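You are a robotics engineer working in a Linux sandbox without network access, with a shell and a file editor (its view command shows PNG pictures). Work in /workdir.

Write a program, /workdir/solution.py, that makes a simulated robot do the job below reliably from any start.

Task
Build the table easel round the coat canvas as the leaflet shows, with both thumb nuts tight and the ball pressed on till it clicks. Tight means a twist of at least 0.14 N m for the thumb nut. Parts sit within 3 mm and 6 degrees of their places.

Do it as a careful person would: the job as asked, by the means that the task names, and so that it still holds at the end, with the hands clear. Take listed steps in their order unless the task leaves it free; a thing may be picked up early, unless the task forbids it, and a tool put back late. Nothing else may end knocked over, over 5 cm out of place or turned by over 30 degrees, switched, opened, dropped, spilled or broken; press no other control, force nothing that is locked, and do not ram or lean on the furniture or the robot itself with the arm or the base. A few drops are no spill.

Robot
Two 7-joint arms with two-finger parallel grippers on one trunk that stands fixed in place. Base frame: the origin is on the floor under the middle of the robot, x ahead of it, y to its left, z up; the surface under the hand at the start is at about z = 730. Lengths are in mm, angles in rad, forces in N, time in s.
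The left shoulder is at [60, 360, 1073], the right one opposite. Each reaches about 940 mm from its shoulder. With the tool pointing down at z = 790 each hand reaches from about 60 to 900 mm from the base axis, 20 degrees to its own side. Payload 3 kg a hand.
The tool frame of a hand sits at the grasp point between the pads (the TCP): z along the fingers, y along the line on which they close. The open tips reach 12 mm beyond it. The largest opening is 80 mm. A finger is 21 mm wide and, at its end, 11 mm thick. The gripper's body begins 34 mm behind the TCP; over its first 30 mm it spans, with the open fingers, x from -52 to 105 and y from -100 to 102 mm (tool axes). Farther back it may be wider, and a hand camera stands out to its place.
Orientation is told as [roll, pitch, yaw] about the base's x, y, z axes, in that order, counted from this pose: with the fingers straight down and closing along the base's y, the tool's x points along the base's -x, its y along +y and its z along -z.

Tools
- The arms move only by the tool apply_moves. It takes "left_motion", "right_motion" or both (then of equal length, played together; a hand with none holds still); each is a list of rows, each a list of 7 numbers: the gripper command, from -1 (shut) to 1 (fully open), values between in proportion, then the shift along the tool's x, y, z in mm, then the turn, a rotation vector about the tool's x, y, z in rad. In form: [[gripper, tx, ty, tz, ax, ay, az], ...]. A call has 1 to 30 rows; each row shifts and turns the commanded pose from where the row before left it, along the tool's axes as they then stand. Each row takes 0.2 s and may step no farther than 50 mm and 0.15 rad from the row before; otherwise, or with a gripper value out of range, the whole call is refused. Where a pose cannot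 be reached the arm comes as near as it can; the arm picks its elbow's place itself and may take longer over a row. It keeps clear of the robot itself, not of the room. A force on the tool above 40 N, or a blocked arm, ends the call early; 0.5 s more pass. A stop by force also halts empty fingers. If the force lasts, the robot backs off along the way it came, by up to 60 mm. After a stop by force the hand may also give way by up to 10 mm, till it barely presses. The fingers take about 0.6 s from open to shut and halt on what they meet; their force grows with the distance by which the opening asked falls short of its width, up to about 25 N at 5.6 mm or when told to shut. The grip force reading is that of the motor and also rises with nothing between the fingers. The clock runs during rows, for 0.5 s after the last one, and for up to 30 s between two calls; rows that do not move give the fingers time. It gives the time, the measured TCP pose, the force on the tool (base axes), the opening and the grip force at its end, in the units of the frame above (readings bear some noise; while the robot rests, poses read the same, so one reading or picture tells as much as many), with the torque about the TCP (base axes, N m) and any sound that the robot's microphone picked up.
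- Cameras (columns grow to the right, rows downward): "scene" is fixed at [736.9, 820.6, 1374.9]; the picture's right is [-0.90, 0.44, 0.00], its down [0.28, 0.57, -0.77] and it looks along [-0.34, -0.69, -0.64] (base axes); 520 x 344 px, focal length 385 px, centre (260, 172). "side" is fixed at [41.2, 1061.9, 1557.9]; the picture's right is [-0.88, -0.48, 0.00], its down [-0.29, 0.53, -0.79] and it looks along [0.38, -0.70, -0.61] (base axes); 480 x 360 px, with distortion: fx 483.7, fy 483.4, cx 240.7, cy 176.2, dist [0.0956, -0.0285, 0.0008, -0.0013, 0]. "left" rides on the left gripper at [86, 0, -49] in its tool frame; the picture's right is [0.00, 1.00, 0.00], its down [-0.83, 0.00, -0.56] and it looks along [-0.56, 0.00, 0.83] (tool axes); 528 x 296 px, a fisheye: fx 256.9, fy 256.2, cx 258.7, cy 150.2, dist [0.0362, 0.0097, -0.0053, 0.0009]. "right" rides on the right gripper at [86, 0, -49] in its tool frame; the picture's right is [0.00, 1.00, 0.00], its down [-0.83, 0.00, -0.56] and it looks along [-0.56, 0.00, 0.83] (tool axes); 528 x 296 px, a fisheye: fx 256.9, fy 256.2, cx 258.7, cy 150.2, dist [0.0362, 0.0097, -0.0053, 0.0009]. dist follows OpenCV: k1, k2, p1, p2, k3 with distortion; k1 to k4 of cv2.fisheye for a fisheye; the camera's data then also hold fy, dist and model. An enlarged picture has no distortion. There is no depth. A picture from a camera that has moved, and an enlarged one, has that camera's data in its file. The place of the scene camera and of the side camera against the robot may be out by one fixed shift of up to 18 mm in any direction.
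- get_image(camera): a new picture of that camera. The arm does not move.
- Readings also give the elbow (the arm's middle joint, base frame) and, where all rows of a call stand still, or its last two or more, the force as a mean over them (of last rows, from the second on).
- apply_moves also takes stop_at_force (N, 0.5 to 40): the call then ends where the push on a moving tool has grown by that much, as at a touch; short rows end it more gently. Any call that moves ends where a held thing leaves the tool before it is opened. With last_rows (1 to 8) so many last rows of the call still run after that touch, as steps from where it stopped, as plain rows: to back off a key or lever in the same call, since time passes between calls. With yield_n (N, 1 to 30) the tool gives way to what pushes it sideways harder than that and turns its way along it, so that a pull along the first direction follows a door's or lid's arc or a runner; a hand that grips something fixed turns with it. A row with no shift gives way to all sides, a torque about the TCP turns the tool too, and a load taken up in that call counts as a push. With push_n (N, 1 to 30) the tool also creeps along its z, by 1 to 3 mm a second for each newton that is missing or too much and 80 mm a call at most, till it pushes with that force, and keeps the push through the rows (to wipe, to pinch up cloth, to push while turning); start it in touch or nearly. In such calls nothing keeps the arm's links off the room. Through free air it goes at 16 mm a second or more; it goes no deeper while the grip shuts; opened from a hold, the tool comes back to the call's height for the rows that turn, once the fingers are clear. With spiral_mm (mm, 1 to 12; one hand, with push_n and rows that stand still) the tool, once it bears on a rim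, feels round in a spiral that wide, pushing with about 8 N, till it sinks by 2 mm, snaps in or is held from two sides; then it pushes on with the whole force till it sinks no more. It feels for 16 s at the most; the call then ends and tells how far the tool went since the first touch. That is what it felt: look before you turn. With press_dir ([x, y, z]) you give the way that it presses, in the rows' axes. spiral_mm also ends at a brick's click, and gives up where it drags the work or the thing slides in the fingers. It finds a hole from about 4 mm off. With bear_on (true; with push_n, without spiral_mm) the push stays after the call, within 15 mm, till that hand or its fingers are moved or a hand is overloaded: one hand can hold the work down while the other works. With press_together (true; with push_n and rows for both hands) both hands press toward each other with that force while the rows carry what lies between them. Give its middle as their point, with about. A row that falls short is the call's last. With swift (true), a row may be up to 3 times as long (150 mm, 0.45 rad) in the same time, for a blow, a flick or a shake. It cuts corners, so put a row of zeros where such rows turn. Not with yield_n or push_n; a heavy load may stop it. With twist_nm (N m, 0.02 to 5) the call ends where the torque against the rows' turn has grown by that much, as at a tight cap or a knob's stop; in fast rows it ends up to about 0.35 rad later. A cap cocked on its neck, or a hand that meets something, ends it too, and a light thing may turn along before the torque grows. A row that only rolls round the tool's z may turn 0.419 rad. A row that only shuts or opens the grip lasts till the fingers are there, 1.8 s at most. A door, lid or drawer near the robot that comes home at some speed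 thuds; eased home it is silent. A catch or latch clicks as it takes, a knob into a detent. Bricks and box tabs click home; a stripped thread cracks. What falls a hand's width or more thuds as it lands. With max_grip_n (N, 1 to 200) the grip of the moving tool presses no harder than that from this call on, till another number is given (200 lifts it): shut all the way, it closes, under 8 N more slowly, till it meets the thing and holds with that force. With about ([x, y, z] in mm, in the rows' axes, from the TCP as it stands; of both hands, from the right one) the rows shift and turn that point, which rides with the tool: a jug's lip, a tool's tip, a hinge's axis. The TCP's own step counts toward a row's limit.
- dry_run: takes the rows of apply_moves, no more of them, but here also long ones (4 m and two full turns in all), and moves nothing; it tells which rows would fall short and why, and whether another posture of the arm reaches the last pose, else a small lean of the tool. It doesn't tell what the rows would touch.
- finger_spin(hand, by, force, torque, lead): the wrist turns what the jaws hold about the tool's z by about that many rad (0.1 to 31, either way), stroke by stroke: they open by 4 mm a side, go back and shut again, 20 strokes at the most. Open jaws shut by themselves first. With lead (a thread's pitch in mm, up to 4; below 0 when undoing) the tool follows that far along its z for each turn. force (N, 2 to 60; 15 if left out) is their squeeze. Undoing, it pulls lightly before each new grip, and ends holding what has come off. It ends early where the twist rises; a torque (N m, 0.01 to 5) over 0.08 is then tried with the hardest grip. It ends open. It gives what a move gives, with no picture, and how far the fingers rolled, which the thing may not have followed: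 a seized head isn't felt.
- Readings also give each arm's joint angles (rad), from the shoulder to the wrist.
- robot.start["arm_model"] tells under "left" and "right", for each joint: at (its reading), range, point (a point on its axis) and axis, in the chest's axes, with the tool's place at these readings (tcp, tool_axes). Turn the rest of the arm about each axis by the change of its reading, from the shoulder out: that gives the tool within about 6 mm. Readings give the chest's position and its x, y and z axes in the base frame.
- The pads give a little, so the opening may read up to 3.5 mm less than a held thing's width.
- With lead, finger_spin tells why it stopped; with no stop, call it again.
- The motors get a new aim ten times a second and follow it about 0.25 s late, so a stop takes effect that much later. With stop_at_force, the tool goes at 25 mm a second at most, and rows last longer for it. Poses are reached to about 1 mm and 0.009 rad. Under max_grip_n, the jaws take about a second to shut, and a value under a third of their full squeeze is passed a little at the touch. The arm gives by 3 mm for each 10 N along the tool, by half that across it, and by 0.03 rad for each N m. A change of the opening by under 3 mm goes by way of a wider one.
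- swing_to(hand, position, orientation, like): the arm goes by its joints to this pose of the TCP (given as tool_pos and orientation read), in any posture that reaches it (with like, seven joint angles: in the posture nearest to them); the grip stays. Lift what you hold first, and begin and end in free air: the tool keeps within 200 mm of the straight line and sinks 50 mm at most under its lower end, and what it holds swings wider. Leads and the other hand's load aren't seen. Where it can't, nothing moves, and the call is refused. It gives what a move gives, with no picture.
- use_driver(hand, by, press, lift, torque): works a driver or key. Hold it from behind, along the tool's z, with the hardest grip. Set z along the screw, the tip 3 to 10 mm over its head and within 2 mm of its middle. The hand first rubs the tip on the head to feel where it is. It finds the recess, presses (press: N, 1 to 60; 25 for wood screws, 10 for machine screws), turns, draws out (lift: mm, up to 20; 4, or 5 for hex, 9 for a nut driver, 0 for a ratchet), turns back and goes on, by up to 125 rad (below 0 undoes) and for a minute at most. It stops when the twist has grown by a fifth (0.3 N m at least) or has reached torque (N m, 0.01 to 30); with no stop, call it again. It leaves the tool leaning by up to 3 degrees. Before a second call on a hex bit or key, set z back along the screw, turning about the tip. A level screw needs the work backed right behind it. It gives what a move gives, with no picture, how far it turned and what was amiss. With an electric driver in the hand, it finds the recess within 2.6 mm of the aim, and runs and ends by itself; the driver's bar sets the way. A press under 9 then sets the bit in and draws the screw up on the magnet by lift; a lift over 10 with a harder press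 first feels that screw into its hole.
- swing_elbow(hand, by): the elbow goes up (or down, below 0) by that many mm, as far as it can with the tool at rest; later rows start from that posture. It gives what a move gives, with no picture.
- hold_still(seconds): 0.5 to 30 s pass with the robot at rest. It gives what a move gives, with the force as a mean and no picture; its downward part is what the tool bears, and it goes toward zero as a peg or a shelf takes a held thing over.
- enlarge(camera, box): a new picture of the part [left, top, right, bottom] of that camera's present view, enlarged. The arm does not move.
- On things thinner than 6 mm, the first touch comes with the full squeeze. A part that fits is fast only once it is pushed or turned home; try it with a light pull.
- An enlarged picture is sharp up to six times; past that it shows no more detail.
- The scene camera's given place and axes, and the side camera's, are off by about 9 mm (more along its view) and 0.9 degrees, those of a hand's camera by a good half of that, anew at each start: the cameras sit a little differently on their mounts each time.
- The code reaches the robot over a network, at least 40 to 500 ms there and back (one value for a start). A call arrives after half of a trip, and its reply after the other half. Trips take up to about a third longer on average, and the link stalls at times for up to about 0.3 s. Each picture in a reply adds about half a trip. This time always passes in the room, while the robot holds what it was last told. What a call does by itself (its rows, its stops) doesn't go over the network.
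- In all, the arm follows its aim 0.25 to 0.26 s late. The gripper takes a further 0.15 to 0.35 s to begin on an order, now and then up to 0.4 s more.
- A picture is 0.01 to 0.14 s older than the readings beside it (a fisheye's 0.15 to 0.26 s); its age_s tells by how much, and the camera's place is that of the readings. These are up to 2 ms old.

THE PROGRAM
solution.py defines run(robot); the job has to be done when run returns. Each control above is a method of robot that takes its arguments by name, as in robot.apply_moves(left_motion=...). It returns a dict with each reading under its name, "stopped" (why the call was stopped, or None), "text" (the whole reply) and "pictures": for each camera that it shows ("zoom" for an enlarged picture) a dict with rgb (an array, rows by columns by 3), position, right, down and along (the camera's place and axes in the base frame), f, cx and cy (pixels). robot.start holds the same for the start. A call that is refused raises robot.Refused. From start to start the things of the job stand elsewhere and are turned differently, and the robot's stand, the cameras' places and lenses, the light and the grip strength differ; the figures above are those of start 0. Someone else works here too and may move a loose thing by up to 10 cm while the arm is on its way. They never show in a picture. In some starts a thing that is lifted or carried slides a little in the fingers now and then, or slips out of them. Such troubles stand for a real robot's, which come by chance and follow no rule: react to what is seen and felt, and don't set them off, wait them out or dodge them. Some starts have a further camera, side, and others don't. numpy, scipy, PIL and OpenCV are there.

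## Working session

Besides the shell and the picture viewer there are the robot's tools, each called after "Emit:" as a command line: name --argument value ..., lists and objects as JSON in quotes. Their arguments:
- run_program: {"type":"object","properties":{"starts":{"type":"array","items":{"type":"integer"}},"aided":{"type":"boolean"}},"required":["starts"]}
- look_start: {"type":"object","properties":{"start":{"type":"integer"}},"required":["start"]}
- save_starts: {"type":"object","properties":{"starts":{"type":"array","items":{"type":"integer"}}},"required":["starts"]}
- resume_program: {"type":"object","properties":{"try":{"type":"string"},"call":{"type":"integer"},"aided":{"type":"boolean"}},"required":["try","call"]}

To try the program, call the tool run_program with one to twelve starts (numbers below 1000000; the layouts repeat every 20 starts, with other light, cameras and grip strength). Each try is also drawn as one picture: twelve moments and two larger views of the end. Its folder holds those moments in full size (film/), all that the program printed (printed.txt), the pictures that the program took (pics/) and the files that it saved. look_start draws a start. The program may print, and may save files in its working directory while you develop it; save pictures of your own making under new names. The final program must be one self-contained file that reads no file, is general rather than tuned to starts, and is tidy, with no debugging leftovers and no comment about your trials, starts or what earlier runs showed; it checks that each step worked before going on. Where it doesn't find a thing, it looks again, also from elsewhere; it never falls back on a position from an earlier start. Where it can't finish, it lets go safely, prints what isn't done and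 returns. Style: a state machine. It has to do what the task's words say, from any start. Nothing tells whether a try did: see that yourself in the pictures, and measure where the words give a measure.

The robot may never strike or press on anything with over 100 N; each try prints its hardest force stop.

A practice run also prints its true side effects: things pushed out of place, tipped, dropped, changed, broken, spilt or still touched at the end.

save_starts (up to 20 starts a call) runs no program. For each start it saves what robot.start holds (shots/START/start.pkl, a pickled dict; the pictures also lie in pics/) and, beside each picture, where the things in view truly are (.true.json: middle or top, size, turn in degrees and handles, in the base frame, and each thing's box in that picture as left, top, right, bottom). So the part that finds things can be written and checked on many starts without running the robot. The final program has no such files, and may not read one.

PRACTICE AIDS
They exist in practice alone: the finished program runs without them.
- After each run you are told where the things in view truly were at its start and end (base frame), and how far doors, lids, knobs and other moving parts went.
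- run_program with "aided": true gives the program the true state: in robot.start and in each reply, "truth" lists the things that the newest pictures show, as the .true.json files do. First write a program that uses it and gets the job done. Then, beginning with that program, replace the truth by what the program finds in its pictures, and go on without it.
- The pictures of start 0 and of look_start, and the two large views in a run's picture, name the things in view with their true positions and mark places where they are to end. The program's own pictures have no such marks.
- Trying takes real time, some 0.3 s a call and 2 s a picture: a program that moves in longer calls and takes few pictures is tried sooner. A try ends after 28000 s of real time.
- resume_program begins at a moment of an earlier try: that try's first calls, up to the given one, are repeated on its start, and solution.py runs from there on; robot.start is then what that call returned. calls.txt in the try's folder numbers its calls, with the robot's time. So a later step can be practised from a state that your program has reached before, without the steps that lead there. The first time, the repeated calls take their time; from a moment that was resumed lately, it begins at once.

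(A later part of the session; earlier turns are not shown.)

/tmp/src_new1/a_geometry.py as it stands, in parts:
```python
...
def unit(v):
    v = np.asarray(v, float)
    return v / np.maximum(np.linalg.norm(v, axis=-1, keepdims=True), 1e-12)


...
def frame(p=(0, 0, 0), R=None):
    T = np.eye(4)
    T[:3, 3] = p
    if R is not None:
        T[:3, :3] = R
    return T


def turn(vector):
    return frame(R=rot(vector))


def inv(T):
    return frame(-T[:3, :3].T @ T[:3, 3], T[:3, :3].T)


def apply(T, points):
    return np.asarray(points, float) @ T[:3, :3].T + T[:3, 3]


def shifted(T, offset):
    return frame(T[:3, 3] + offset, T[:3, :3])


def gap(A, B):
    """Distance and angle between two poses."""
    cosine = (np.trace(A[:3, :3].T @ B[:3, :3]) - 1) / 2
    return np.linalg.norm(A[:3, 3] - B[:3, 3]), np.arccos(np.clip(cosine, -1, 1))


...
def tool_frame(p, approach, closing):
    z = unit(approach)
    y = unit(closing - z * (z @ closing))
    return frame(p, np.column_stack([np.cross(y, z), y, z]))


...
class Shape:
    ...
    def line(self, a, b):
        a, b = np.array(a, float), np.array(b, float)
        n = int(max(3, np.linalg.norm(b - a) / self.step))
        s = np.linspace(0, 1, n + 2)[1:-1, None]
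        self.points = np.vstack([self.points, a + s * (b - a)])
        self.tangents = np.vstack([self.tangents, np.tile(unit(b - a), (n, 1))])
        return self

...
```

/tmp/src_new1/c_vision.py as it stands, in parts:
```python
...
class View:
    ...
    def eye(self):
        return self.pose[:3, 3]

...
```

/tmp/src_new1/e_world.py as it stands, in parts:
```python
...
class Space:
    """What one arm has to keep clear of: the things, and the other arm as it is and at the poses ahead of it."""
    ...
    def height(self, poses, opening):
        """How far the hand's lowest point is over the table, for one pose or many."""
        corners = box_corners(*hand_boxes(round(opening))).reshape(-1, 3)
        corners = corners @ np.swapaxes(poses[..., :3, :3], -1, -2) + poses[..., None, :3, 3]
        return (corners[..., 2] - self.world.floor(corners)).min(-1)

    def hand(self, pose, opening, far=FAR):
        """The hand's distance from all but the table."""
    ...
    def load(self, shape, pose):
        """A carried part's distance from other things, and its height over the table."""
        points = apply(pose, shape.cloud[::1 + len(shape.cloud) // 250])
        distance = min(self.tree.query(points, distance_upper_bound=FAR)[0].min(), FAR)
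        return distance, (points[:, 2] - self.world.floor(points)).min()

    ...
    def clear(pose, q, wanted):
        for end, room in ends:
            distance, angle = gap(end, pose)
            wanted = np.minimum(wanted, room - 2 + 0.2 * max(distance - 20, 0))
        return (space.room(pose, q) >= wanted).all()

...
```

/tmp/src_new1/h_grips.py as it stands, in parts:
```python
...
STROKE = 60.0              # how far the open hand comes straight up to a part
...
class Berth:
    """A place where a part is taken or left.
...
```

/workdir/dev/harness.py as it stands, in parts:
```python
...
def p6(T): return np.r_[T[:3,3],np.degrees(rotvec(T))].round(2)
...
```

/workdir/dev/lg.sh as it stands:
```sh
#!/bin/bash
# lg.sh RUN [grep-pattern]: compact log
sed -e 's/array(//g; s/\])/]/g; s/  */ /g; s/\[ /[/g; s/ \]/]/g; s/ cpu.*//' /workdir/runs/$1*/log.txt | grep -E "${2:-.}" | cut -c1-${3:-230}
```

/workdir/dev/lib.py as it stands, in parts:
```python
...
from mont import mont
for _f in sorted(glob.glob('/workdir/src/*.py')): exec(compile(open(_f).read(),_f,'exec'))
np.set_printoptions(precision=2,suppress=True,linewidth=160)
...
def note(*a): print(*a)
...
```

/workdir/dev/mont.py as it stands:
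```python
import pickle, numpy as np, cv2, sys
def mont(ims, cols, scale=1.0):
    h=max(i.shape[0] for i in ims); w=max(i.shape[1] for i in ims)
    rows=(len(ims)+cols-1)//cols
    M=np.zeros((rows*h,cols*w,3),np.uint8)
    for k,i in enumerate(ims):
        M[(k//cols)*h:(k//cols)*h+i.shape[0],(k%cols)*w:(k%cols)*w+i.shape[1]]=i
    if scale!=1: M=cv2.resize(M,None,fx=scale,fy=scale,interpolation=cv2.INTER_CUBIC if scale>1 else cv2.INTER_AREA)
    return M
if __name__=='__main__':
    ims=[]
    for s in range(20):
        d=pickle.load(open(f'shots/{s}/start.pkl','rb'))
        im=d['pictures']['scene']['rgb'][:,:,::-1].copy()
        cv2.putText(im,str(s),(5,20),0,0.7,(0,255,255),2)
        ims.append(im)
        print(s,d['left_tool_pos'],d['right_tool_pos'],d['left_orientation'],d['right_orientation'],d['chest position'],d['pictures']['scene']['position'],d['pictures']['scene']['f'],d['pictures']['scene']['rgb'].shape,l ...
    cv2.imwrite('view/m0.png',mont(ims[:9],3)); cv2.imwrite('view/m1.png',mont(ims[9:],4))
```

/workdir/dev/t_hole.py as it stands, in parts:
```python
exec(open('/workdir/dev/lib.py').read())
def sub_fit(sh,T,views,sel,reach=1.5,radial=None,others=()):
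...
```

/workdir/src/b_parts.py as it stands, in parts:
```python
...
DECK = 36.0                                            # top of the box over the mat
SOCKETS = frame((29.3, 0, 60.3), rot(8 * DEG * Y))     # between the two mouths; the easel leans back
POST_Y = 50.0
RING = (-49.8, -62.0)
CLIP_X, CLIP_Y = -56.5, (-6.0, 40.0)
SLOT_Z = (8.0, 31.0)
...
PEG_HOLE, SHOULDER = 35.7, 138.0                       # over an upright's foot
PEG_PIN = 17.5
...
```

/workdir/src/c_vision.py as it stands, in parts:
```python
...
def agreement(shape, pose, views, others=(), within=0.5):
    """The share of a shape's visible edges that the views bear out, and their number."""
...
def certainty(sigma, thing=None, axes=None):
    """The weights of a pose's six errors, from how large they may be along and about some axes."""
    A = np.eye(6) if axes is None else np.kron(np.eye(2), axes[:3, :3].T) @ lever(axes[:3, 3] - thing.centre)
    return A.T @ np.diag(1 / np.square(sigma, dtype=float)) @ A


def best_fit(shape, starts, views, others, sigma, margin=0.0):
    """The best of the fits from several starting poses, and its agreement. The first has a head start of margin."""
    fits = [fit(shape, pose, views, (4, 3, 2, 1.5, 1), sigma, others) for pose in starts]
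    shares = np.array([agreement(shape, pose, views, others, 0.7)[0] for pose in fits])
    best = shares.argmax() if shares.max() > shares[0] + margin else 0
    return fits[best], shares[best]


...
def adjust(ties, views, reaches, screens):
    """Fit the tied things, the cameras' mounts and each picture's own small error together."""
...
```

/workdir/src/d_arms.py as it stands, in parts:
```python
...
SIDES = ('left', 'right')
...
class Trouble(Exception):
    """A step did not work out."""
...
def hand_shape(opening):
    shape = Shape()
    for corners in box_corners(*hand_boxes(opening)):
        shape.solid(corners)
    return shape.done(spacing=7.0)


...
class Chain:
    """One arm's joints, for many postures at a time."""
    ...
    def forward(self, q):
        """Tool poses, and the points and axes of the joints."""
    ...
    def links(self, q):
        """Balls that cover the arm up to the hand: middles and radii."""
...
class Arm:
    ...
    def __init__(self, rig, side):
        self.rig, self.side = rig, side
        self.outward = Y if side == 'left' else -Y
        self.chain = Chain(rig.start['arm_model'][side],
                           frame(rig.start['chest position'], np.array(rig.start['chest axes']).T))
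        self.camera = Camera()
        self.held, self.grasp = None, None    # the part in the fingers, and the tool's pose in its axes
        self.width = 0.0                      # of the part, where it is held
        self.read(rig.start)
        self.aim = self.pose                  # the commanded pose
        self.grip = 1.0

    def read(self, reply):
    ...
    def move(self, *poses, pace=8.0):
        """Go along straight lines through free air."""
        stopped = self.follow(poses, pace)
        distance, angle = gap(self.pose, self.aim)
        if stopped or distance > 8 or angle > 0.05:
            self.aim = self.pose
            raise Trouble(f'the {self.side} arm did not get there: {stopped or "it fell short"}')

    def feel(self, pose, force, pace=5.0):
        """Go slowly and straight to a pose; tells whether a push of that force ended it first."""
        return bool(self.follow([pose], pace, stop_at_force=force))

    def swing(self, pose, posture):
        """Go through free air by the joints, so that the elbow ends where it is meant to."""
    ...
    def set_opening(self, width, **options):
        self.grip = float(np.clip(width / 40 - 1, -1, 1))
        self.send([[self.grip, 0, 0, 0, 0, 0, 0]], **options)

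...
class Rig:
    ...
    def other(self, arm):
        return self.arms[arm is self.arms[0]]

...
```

```bash
cd /workdir && dev/lg.sh 026_start0 . 200 | awk '/ball PICK/{f=1} f' | head -60; grep -h "joints allow" runs/026_start0/replies.txt | sed -e 's/left_[a-z_ ]*: [^|]*|//g' | cut -c1-700 | tail -3; grep -o -h "| [a-z][^|]*" runs/02[4-8]*/replies.txt | grep -v -E "^\| (left|right)_|clock" | sed -e 's/[-0-9.]\+/N/g' | sort | uniq -c | sort -rn | cut -c1-260 | head -30
```

```text
[505 1284s] == ball PICK
[509 1294s] last look [-0.74 -0.35 0.58 0. -0.02 0.02] 0.85 78
[512 1300s] closed 21.9 [-0.47 0.77 -0.05 -0.28 0.01 -0.1] [0. -0.3 -0.4]
[513 1302s] == ball CARRY
[513 1302s] route direct 0.14 z [0.1 0.18 -0.98] x [-0.85 -0.5 -0.18] 33.8 0
[516 1308s] == ball ALIGN
[523 1320s] in hand [0.88 0.46 1.18 1.2 -2.48 -3.28] 0.8
[524 1320s] box [588.07 181.8 739.66 -0.17 -0.12 -0.04] 0.74 375
[524 1320s] support mast [-3.32 -3.8 -1.77 -0.92 1.6 -0.19] 0.75
[524 1320s] supports [[-0.3 , -3.4 , -2.41, -0.54, 4.23, 0.98]]
[524 1320s] joint [-0.37 -0.58 -1.33 -0.82 1.15 3.64]
[524 1320s] == ball INSERT
[526 1327s] caught 10.86 0 [-1.56 -0.27 -0.05 -0.11 -0.14 0.37] [0.13 0.58 1.37]
[528 1331s] caught 11.45 0 [-0.68 -0.88 -0.05 -0.03 -0.09 -0.14] [-0.46 0.69 1.24]
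[530 1334s] caught 11.18 1 [-1.01 0.13 -0.05 -0.03 -0.09 -0.14] [-0.22 -0. 0.57]
[532 1338s] caught 11.25 2 [-1.14 -0.37 -0.05 -0.03 -0.09 -0.14] [0.08 -0.41 1.04]
[534 1342s] caught 11.06 3 [-1.1 -0.17 -0.05 -0.03 -0.09 -0.14] [0.74 -0.53 1.28]
[536 1346s] caught 11.31 4 [-2.8 -0.54 -0.05 -0.03 -0.09 -0.14] [0.99 0.07 1.14]
[538 1349s] caught 11.51 5 [-0.89 -0.77 -0.05 -0.03 -0.09 -0.14] [0.56 0.57 1.25]
[540 1353s] caught 11.06 6 [-1.6 0.24 -0.05 -0.03 -0.09 -0.14] [0.4 -0.22 1.01]
[542 1357s] caught 11.23 7 [-1.75 -0.06 -0.05 -0.03 -0.09 -0.14] [0.28 -0.12 1.08]
[544 1361s] caught 11.03 8 [-1.71 -0.36 -0.05 -0.03 -0.09 -0.14] [0.52 0.28 0.94]
[546 1365s] caught 10.43 9 [-4.04 0.09 -0.05 -0.03 -0.09 -0.14] [0.48 -0.32 0.61]
[546 1365s] heard []
[546 1365s] == ball CONFIRM
[550 1366s] box [587.88 180.93 738.99 -0.16 -0.1 -0.11] 0.74 380
[550 1366s] in hand [1.67 0.09 -0.4 1.7 -7.59 -0.59] 0.83
[550 1366s] support mast [-0.29 0.87 -0.08 0.68 -0.07 -0.74] 0.84
[550 1366s] supports [[-0.13, -2.14, -2.83, 0.25, 4.1 , 0.05]]
[550 1366s] confirm [-2.72 0.39 10.92 -0.32 -6.46 0.56]
[550 1366s] == ball INSERT
[552 1372s] caught 11.37 0 [-2.9 -0.15 -0.16 -0.16 0.07 -0.14] [-0.41 0. 0.94]
[554 1375s] caught 11.06 0 [-2.94 0.14 -0.16 -0.16 0.07 -0.14] [0.19 1.1 0.55]
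[556 1378s] caught 11.1 1 [-2.74 -0.75 -0.16 -0.16 0.07 -0.14] [0.24 0.4 1.29]
[558 1382s] caught 10.74 2 [-1.52 1.04 -0.16 -0.16 0.07 -0.14] [0.03 -0.1 0.83]
[560 1386s] caught 10.61 3 [-2.12 1.04 -0.15 -0.16 0.07 -0.14] [-0.36 -0.4 0.23]
[562 1389s] caught 10.87 4 [-2.38 0.54 -0.16 -0.16 0.07 -0.14] [0.81 0.3 0.58]
[564 1394s] caught 10.39 5 [-2.21 1.62 -0.15 -0.2 0.17 -0.15] [-0.17 0.4 0.79]
[566 1397s] caught 10.05 6 [-2.83 2.44 -0.15 -0.16 0.07 -0.14] [0.19 -0.3 1.07]
[568 1401s] caught 10.49 7 [-3.65 0.94 -0.15 -0.16 0.07 -0.14] [1. 0.3 1.65]
[570 1405s] caught 9.47 8 [-1.65 3.29 -0.14 -0.01 0.01 -0.1] [-0.05 0.8 -0.73]
[572 1409s] caught 9.77 9 [-4.13 3.65 -0.14 -0.11 0.09 -0.13] [-0.53 0.2 1.02]
[572 1409s] heard []
[572 1409s] == ball CONFIRM
[576 1410s] box [587.28 180. 737.23 -0.16 -0.11 0.23] 0.74 381
[576 1410s] in hand [-0.13 0.23 -0.46 1.33 2.18 -1.54] 0.79
[576 1410s] support mast [-0.39 0.52 -1.58 -0.03 -0.32 -0.14] 0.83
[576 1410s] supports [[-0.45, -1.42, -5.03, 0.18, 3.98, -0.16]]
[576 1410s] confirm [-4.16 2.33 10.39 -2.73 1.46 1.12]
[576 1410s] == ball INSERT
[578 1417s] fed [-2.36 2.28 5.81 0.08 0.1 0.28] [0.15 -0.99 -0.7]
[580 1422s] fed [-2.83 1.49 -0.24 0.36 -0.1 0.29] [0.23 0.89 5.47]
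[580 1422s] heard []
[580 1422s] == ball CONFIRM
[584 1423s] box [586.81 176.78 733.55 -0.14 -0.18 0.53] 0.55 388
[584 1423s] in hand [0.46 0.21 -0.73 0.14 -0.22 -1.24] 0.85
[584 1423s] support mast [-1.97 3.11 5.96 1.02 -3.17 -0.85] 0.68
[584 1423s] supports [[-1.99, 2.04, 0.51, 1.4 , 0.89, -0.91]]
[584 1423s] confirm [0.88 2.21 -14.5 -1.57 3.55 1.92]
[585 1427s] released [1.1 0. 1.1] 33.7
580 apply_moves {'right_motion': '16 rows', 'stop_at_force': 30.0} clock: 1421.5 |        right_tool_pos: [653.5, 178.9, 1026.3] | right_orientation: [0.204, -0.078, 0.404] | right_ft_force: [1.3, 0.9, 5.2] | right_moment: [0.07, 0.0, -0.04] | right_opening: 22.1 | right_grip_force: 25.0 | right_joint angles: [0.644, 0.867, 0.105, 0.913, 0.098, 1.232, 0.269] | right joints allow a turn about the tool's z of: [1.92, -4.189]
585 apply_moves {'right_motion': '1 rows'} clock: 1426.7 |         right_tool_pos: [653.8, 179.0, 1025.9] | right_orientation: [0.204, -0.078, 0.404] | right_ft_force: [1.1, 0.0, 1.1] | right_mean force: [0.03, 0.13, 0.23] | right_moment: [0.02, -0.04, 0.01] | right_opening: 33.7 | right_grip_force: 0.1 | right_joint angles: [0.644, 0.867, 0.105, 0.911, 0.098, 1.23, 0.269] | right joints allow a turn about the tool's z of: [1.92, -4.189]
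586 apply_moves {'right_motion': '8 rows'} clock: 1429.0 |        right_tool_pos: [654.8, 166.9, 1081.9] | right_orientation: [0.199, -0.071, 0.403] | right_ft_force: [-0.6, -0.3, -0.8] | right_moment: [0.01, 0.02, -0.03] | right_opening: 33.7 | right_grip_force: 0.0 | right_joint angles: [0.635, 0.853, 0.105, 0.791, 0.093, 1.374, 0.276] | right joints allow a turn about the tool's z of: [1.92, -4.014]
    418 | left joints allow a turn about the tool's z of: [N, N]
    117 | stopped in row N (left hand): the force on the tool changed by as much as was asked; the commanded pose now lies on the row's line, as far along as the tool got
    117 | left joints allow a turn about the tool's z of: [N, N] 
     61 | right joints allow a turn about the tool's z of: [N, N]
     24 | stopped in row N (right hand): the force on the tool changed by as much as was asked; the commanded pose now lies on the row's line, as far along as the tool got
     24 | right joints allow a turn about the tool's z of: [N, N] 
      8 | fingers rolled: N 
      7 | strokes: N
      1 | the right forearm leant on something, up to N N 
      1 | strokes: N 
      1 | stopped: the twist at the wrist rose to the torque asked for
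```

```bash
cd /workdir && cp -r src /tmp/src_new2 && cat > src/i_steps.py <<'EOF'
# ---------------------------------------------------------------------------
# The leaflet's steps, and the easel as it grows
# ---------------------------------------------------------------------------

SOCKET_DEPTH, MAST_DEPTH = 19.4, 13.0
LEDGE_LEVEL = PEG_HOLE + 6.35
RAIL_TOP = SHOULDER + 18
HOVER = 16.0               # how far from its hole a part waits while it is lined up


def on_easel(x, y, z, R=None):
    """A pose in the box's axes; x, y and z count along the leaning easel, from between the uprights' feet."""
    return SOCKETS @ frame((x, y, z - SOCKET_DEPTH), R)


# place: the part's pose in the box's axes; on: the earlier steps' parts that it fits to;
# way: its offsets from that place, in its own axes, from where it enters outward.
Step = namedtuple('Step', 'name kind place on way')
SIDE_Y = {'right': -POST_Y, 'left': POST_Y}
UPRIGHTS = ['right upright', 'left upright']
STEPS = [
    *[Step(f'{side} upright', 'upright', on_easel(0, y, 0), ['box'], [SOCKET_DEPTH * Z])
      for side, y in SIDE_Y.items()],
    *[Step(f'{side} peg', 'peg', on_easel(PEG_PIN - 7, y, PEG_HOLE, swing(Z, -X)), [f'{side} upright'], [PEG_PIN * Z])
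      for side, y in SIDE_Y.items()],
    Step('ledge', 'ledge', on_easel(0, 0, LEDGE_LEVEL), UPRIGHTS,
         [(SHOULDER - LEDGE_LEVEL) * Z, (STUD_TOP - LEDGE_LEVEL) * Z]),
    Step('head rail', 'rail', on_easel(0, 0, SHOULDER), UPRIGHTS, [(STUD_TOP - SHOULDER) * Z]),
    *[Step(f'{side} thumb nut', 'nut', on_easel(0, y, RAIL_TOP), [f'{side} upright'], [(STUD_TOP - RAIL_TOP) * Z])
      for side, y in SIDE_Y.items()],
    Step('mast', 'mast', on_easel(0, 0, RAIL_TOP - MAST_DEPTH), ['head rail'], [MAST_DEPTH * Z]),
    Step('canvas', 'canvas', on_easel(-22.5, 0, LEDGE_LEVEL + 12), ['ledge'], [5 * Z, 11 * Z, 11 * Z - 8 * X]),
    Step('clamp', 'clamp', on_easel(0, 0, LEDGE_LEVEL + 162), ['mast'], [27 * Z, 37 * Z]),
    Step('ball', 'ball', on_easel(0, 0, RAIL_TOP - MAST_DEPTH + 88), ['mast'], [10 * Z]),
    Step('drawer', 'drawer', frame((-77.5, 0, SLOT_Z[0] + 0.5)), ['box'], [-118.5 * X]),
    Step('pot', 'pot', frame((*RING, DECK)), ['box'], [6.5 * Z]),
    Step('brush', 'brush', frame((CLIP_X, 24.4, DECK + 13)), ['box'], [8 * Z])]
PLACES = {'box': np.eye(4), **{step.name: step.place for step in STEPS}}

# seek: the push (N) that tells of a rim; push: the one that takes the part home (harder level pushes
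# would slide the box); let_go: how far short of its place the hand may leave it;
# play: how far it may be off its place once it is in, along and about its axes.
Fit = namedtuple('Fit', 'seek push let_go play')
FITS = {'upright': Fit(6, 8, (0,), (0.4, 0.4, 0.3, 0.015, 0.025, 0.025)),
        'peg': Fit(3, 3.5, (0, 4, 8), (0.4, 0.4, 1.5, 0.04, 0.04, 0.1)),
        'ledge': Fit(2.5, 5, (53, 58, 70), (0.5, 0.5, 0.7, 0.02, 0.05, 0.03)),
        'rail': Fit(3, 5, (0,), (0.7, 0.7, 0.4, 0.02, 0.02, 0.04)),
        'nut': Fit(4, 4, (0,), (0.3, 0.3, 0.7, 0.02, 0.02, 0.1)),
        'mast': Fit(5, 7, (0,), (0.5, 0.5, 0.4, 0.04, 0.06, 0.04)),
        'canvas': Fit(3, 4, (0,), (1.5, 2.5, 0.5, 0.01, 0.06, 0.02)),
        'clamp': Fit(4, 4, (0,), (0.5, 0.5, 1.5, 0.04, 0.06, 0.05)),
        'ball': Fit(5, 30, (0,), (0.3, 0.3, 0.7, 0.03, 0.03, 0.1)),
        'drawer': Fit(2.5, 3.5, (62, 75), (1.0, 0.7, 0.4, 0.01, 0.01, 0.01)),
        'pot': Fit(4, 4, (0,), (0.4, 0.4, 0.3, 0.01, 0.01, 0.1)),
        'brush': Fit(3, 3, (0, 2, 4, 6), (0.7, 2.0, 0.7, 0.01, 0.1, 0.02))}


def offsets_in(step):
    """A part's offsets from its place: where the hand may let it go, and on out to where it waits."""
    offsets = [short * unit(step.way[0]) for short in FITS[step.kind].let_go]
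    stops = [offsets[-1], *step.way]
    stops.append(stops[-1] + HOVER * unit(stops[-1] - stops[-2]))
    for a, b in zip(stops, stops[1:]):
        offsets += list(np.linspace(a, b, int(np.linalg.norm(b - a) / 18) + 2)[1:])
    return offsets


def along_thread(grip):
    return grip.pose[2, 2] < -0.996 and np.hypot(*grip.pose[:2, 3]) < 4


class Easel:
    """The box and the parts that are built on it, by the names of their steps."""

    def __init__(self, world, box):
        self.world, self.box, self.parts = world, box, {'box': box}

    def place_on(self, name, step):
        return self.parts[name].pose @ inv(PLACES[name]) @ step.place

    def place(self, step, offset=(0, 0, 0)):
        """A part's pose at an offset from its place, going by how the parts that carry it really stand."""
        poses = [self.place_on(name, step) @ frame(offset) for name in step.on]
        if len(poses) == 1:
            return poses[0]
        right, left = (apply(pose, y * Y) for pose, y in zip(poses, SIDE_Y.values()))
        return tool_frame((right + left) / 2, poses[0][:3, 2] + poses[1][:3, 2], left - right)

    def miss(self, step, part, point=np.zeros(3)):
        """How far a point of a part is short of its place along the way in, and its offset across that way."""
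        axis = unit(step.way[0])
        offset = apply(inv(self.place(step)) @ part.pose, point) - point
        return offset @ axis, offset - (offset @ axis) * axis

    def berth(self, rig, step, part):
        """Where a step's part is built in. A nut has to be held along its thread."""
        return Berth(self.world, rig, part, [self.place(step, offset) for offset in offsets_in(step)], (10, 6),
                     len(FITS[step.kind].let_go), lambda grip: step.kind != 'nut' or along_thread(grip))

    def ties(self, step, part, slack=0.0):
        """What binds a part to those that carry it, if it may be short of its place by about slack."""
        play = FITS[step.kind].play + np.r_[slack * np.abs(unit(step.way[0])), 0, 0, 0]
        short = self.miss(step, part)[0] * unit(step.way[0]) * (slack > 0)
        joints = [y * Y for y in SIDE_Y.values()] if len(step.on) > 1 else [0 * Y]
        return [Tie(part, self.parts[name], inv(PLACES[name]) @ step.place @ frame(short),
                    certainty(play, part, part.pose @ frame(joint))) for name, joint in zip(step.on, joints)]

    def move_to(self, pose):
        change = pose @ inv(self.box.pose)
        for part in self.parts.values():
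            part.pose = change @ part.pose

    def follow_box(self, views):
        """The box can slide; tells whether the pictures show it at or near its last place."""
        box, others = self.box, self.world.screens(self.box)
        starts = [shifted(box.pose, offset) for offset in (0 * X, 6 * X, -6 * X, 6 * Y, -6 * Y)]
        pose, share = best_fit(box.shape, starts, views, others, (4, 4, 0.05, 1e-4, 1e-4, 0.03), 0.08)
        count = agreement(box.shape, pose, views, others)[1]
        note('box', p6(inv(box.pose) @ pose), share, count)  # dev
        if count > 80 and share > 0.45 and (np.array(gap(pose, box.pose)) > (2.0, 0.015)).any():
            self.move_to(pose)
        return count < 200 or share > 0.35

    def measure(self, views, more=()):
        """Renew the poses of all that is built, and of the things in further ties, from the same pictures."""
        ties = [Tie(self.box, None, self.box.pose, certainty((1, 1, 0.05, 1e-4, 1e-4, 0.008))), *more]
        ties += [tie for step in STEPS if step.name in self.parts for tie in self.ties(step, self.parts[step.name])]
        adjust(ties, views, (4, 3, 2, 1.5, 1, 0.7), self.world.standing())
        note('easel', p6(self.box.pose), [p6(inv(v.given @ v.camera.offset) @ v.pose)[:3] for v in views])  # dev
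EOF
cat > src/j_handling.py <<'EOF'
# ---------------------------------------------------------------------------
# Taking hold, fitting in and letting go
# ---------------------------------------------------------------------------

HOPS = 14                  # how often a part is tried at a hole before it is looked at again
DIP = 3.5                  # a part has found its hole once it is this far in
CANT = 7.0                 # how much higher the second hole of the ledge or the rail is held than the first
GIVE = 0.15                # of the arm, mm for each N across the tool
NUT_LEAD, NUT_TWIST = 1.0, 0.2
NUT_GRIP = 15.5            # the grasp point over a nut's underside while it is turned
TIPS = {'drawer': 118.5 * X}                           # the end that goes in first, if not the origin


def grasp(arm, part, tool, grip):
    """Bring the open fingers straight up to a pose round a part, and shut them on it."""
    if (arm.feel(tool @ frame(-12 * Z), 5) or arm.feel(tool, 5, pace=2.5)) and gap(arm.pose, tool)[0] > 3.5:
        raise Trouble('the fingers met something on their way')
    arm.set_opening(0)
    note('closed', arm.opening, grip.width, p6(inv(tool) @ arm.pose), arm.force)  # dev
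    if abs(arm.opening + 1 - grip.width) > 3.5:
        raise Trouble(f'the fingers did not shut on the {part.kind} as they should')
    arm.held, arm.width = part, grip.width
    arm.grasp = grip.pose @ frame(apply(inv(tool), arm.pose[:3, 3]) * (1, 0, 1))


def back_out(world, arm):
    """Draw the hand straight back till it is clear."""
    space = Space(world, arm)
    for distance in range(int(STROKE), 150, 20):
        if space.hand(arm.aim @ frame(-distance * Z), arm.opening) > 15:
            break
    else:
        distance = STROKE
    arm.move(arm.aim @ frame(-distance * Z))


def release(world, arm, opening):
    arm.held = None
    arm.set_opening(opening)
    note('released', arm.force, arm.opening)  # dev
    back_out(world, arm)


def get_clear(world, arm):
    """Open an idle hand that has shut on something, and take it away from what it is close to."""
    if arm.grip == -1 and arm.opening > 2:
        arm.set_opening(arm.opening + 10)
    space = Space(world, arm)
    if min(space.hand(arm.pose, arm.opening), space.height(arm.pose, arm.opening) - 15) < 12:
        back_out(world, arm)


class Insertion:
    """Feeds a held part into its place with a light touch. Each further attempt searches more widely."""

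    def __init__(self, arm, easel, step, attempt):
        self.arm, self.easel, self.step, self.part = arm, easel, step, arm.held
        self.axis, self.entry = unit(step.way[0]), np.linalg.norm(step.way[0])
        self.spread = 0.3 + 0.15 * min(attempt, 4)
        self.aside = np.zeros(3)
        self.point = TIPS.get(step.kind, np.zeros(3))      # the point of the part that is being fed

    def straight(self, distance):
        return self.easel.place(self.step, distance * self.axis)

    def canted(self, name, distance, other):
        """The part with one hole over the named upright at a distance, and the second hole at another."""
        hole = PLACES[name][1, 3] * Y
        over = apply(self.easel.place_on(name, self.step), hole + distance * self.axis)
        cant = turn((distance - other) / (2 * hole[1]) * X)
        return frame(over, self.straight(distance)[:3, :3]) @ cant @ frame(-hole)

    def tool(self, pose):
        return pose @ frame(self.aside) @ self.arm.grasp

    def miss(self):
        return self.easel.miss(self.step, self.part, self.point)

    def approach(self, way):
        """Go by the way's outer points to just before the hole."""
        for pose in way:
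            if self.arm.feel(self.tool(pose), 4, pace=2.5) and self.miss()[0] > self.entry + DIP + 2:
                raise Trouble(f'the {self.step.name} met something on its way in')
            self.arm.trim()

    def feed(self, pose_at, goal, force, pace):
        """Advance till the part is that short of its place.

        Where it catches on the rim, it is lifted and tried just beside; where it binds inside, it gives way.
        """
        arm, across = self.arm, swing(Z, self.axis)[:, :2]
        for tries in range(1, HOPS + 1):
            stopped, (depth, offset) = arm.feel(self.tool(pose_at(goal)), force, pace), self.miss()
            push = self.straight(0)[:3, :3].T @ arm.force
            note('  caught' if stopped else '  fed', depth, tries, offset, 'aside', self.aside, 'F', push)  # dev
            if not stopped or depth < max(goal, 0) + 1.8:
                return
            if depth > self.entry - 2.5:
                lifted = pose_at(max(depth + 2.5, self.entry + 1.5))
                above = self.tool(lifted)
                self.aside = self.spread * np.sqrt(tries) * across @ (np.cos(2.4 * tries), np.sin(2.4 * tries))
                arm.move(above, self.tool(lifted), pace=2)
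                arm.trim()
            else:
                self.aside = self.aside + GIVE * across @ across.T @ push
                arm.move(self.tool(pose_at(depth + 1)), pace=2)
        raise Trouble(f'the {self.step.name} does not find its way in')

    def enter(self):
        """Find the way into the hole, or onto one upright and then the other."""
        step, seek = self.step, FITS[self.step.kind].seek
        before, inside = self.entry + DIP, self.entry - DIP
        way = [self.easel.place(step, offset) for offset in step.way[:0:-1]]
        if len(step.on) == 1:
            self.approach([*way, self.straight(before)])
            self.feed(self.straight, inside, seek, 0.5)
            self.aside = 0.7 * self.miss()[1]
            return
        near, far = sorted(step.on, key=lambda name: abs(PLACES[name][1, 3] - self.arm.grasp[1, 3]))
        for name, pose_at in ((near, lambda distance: self.canted(near, distance, distance + CANT)),
                              (far, lambda distance: self.canted(far, distance, inside))):
            self.point = PLACES[name][1, 3] * Y
            self.approach([*way * (name == near), pose_at(before)])
            self.feed(pose_at, inside, seek, 0.5)
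            self.aside = np.zeros(3)
        self.point = np.zeros(3)

    def drive(self, goal):
        """Go on from just inside the hole; slowly at the end."""
        force = FITS[self.step.kind].push
        for short, pace in ((max(goal, 4), 3 if self.entry > 25 else 1.2), (goal, 0.7)):
            if self.miss()[0] > short + 2.5:
                self.feed(self.straight, short, force, pace)

    def press(self):
        """Go on till the part bears with its whole push, wherever that is."""
        self.arm.feel(self.tool(self.straight(-14)), FITS[self.step.kind].push, pace=0.7)
        note('  pressed', self.miss(), self.straight(0)[:3, :3].T @ self.arm.force)  # dev


def spin_down(arm, axes):
    """Turn a nut that sits on its thread till it is tight; axes is its pose there. Tells whether it got tight."""
    arm.held = None
    for _ in range(8):
        reply = arm.spin(12.0, NUT_TWIST, NUT_LEAD)
        note('spin', p6(inv(axes) @ arm.pose), arm.opening, arm.q, [line for line in reply['text'].split('\n') if not line.startswith(('left', 'right', 'chest', 'clock'))])  # dev
        if 'rose to the torque' in reply['text']:
            return True
        axes = axes @ frame(-NUT_LEAD * reply['fingers rolled'] / (2 * np.pi) * Z)
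        axes = axes @ frame(max(0, arm.lowest - axes[2, 3]) * Z)
    return False
EOF
grep -n "def known" -A4 src/g_scout.py; python3 - <<'EOF'
import pickle
d=pickle.load(open('/workdir/shots/0/start.pkl','rb'))
print(d['arm_model']['right']['range'])
EOF
grep -h "joints allow" runs/026_start0/replies.txt | sed -e 's/left_[a-z_ ]*: [^|]*|//g' | grep "^35[3-7]" | cut -c1-700
```

```text
128:    def known(self, *but):
129-        """The solids that hide or explain parts of a picture."""
130-        return [(thing.shape, thing.pose) for thing in self.world.things
131-                if thing not in but and thing.kind not in ('mat', 'room')]
132-
[[-2.86234, 2.86234], [-1.72788, 1.72788], [-2.86234, 2.86234], [0.10472, 3.03687], [-2.86234, 2.86234], [-0.57596, 3.12414], [-3.64774, 2.07694]]
355 apply_moves {'right_motion': '4 rows', 'stop_at_force': 4} clock: 590.3 |        right_tool_pos: [644.8, 128.9, 959.3] | right_orientation: [0.16, 0.014, 1.543] | right_ft_force: [0.6, -0.6, -0.2] | right_moment: [0.02, -0.03, -0.02] | right_opening: 22.3 | right_grip_force: 24.9 | right_joint angles: [0.663, 0.986, 0.019, 0.805, 0.077, 1.482, -0.88] | right joints allow a turn about the tool's z of: [0.0, -2.967]
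356 apply_moves {'right_motion': '30 rows', 'stop_at_force': 2.5} clock: 593.4 |        right_tool_pos: [643.2, 129.2, 955.8] | right_orientation: [0.16, 0.014, 1.544] | right_ft_force: [-0.5, -0.3, 0.9] | right_moment: [0.01, -0.01, -0.04] | right_opening: 22.3 | right_grip_force: 24.8 | right_joint angles: [0.595, 0.984, 0.166, 0.827, -0.042, 1.466, -0.84] | right joints allow a turn about the tool's z of: [0.349, -2.967] | stopped in row 10 (right hand): the force on the tool changed by as much as was asked; the commanded pose now lies on the row's line, as far along as the tool got
```

```bash
cd /workdir && cat > /tmp/t_arms.py <<'EOF'
import re
exec(open('/workdir/dev/lib.py').read().replace("for _f in sorted(glob.glob('/workdir/src/*.py'))","for _f in sorted(glob.glob('/tmp/src_new2/*.py'))"))
for run,s in (('026_start0',0),('026_start4',4),('028_start4',4)):
    st=pickle.load(open(f'/workdir/shots/{s}/start.pkl','rb'))
    ch=[Chain(st['arm_model'][side],frame(st['chest position'],np.array(st['chest axes']).T)) for side in SIDES]
    last=None; rows=[]
    for l in open(f'/workdir/runs/{run}/replies.txt'):
        if 'apply_moves' not in l or 'left_joint' not in l: continue
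        q=[np.array(eval(re.search(side+r'_joint angles: (\[[^\]]*\])',l).group(1))) for side in SIDES]
        k=int('right_motion' in l)
        (a,ra),(b,rb)=[c.links(x) for c,x in zip(ch,q)]
        T=[c.forward(x)[0][0] for c,x in zip(ch,q)]
        a=np.vstack([a,apply(T[0],hand_shape(30).cloud[::6])]); ra=np.r_[ra,np.zeros(len(a)-len(ra))]
        b=np.vstack([b,apply(T[1],hand_shape(30).cloud[::6])]); rb=np.r_[rb,np.zeros(len(b)-len(rb))]
        D=np.linalg.norm(a[:,None]-b,axis=2)-ra[:,None]-rb
        i,j=np.unravel_index(D.argmin(),D.shape)
        n=int(l.split()[0])
        if last and last[0]==n-1 and last[1]==k and np.linalg.norm(T[k][:3,3]-last[3])<8 and 'force' in l[:90]: rows.append((n,D.min(),min(i,23),min(j,23),np.abs(q[k]-last[2]).max()))
        last=(n,k,q[k],T[k][:3,3])
    rows=np.array(rows); print(run)
    groups=np.split(rows,np.flatnonzero(np.diff(rows[:,0])>12)+1)
    for g in groups: print(int(g[0,0]),len(g),'dist %.0f'%g[:,1].mean(),g[0,2:4],'dq mean %.3f max %.3f'%(g[:,4].mean(),g[:,4].max()))
EOF
python3 /tmp/t_arms.py
```

```text
026_start0
220 3 dist 88 [ 7. 23.] dq mean 0.008 max 0.013
264 3 dist 154 [23. 23.] dq mean 0.007 max 0.014
311 3 dist 104 [18. 23.] dq mean 0.007 max 0.014
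356 1 dist 80 [23. 11.] dq mean 0.147 max 0.147
482 4 dist 60 [13. 23.] dq mean 0.009 max 0.014
526 25 dist 31 [23. 23.] dq mean 0.028 max 0.084
026_start4
90 3 dist 80 [11. 23.] dq mean 0.006 max 0.012
137 3 dist 170 [23. 23.] dq mean 0.007 max 0.014
209 33 dist 71 [18. 23.] dq mean 0.012 max 0.025
293 3 dist 80 [23. 23.] dq mean 0.018 max 0.031
347 3 dist 41 [23. 23.] dq mean 0.014 max 0.025
378 1 dist 552 [1. 2.] dq mean 0.009 max 0.009
415 36 dist 50 [23. 23.] dq mean 0.019 max 0.154
028_start4
90 14 dist 95 [11. 23.] dq mean 0.005 max 0.007
```

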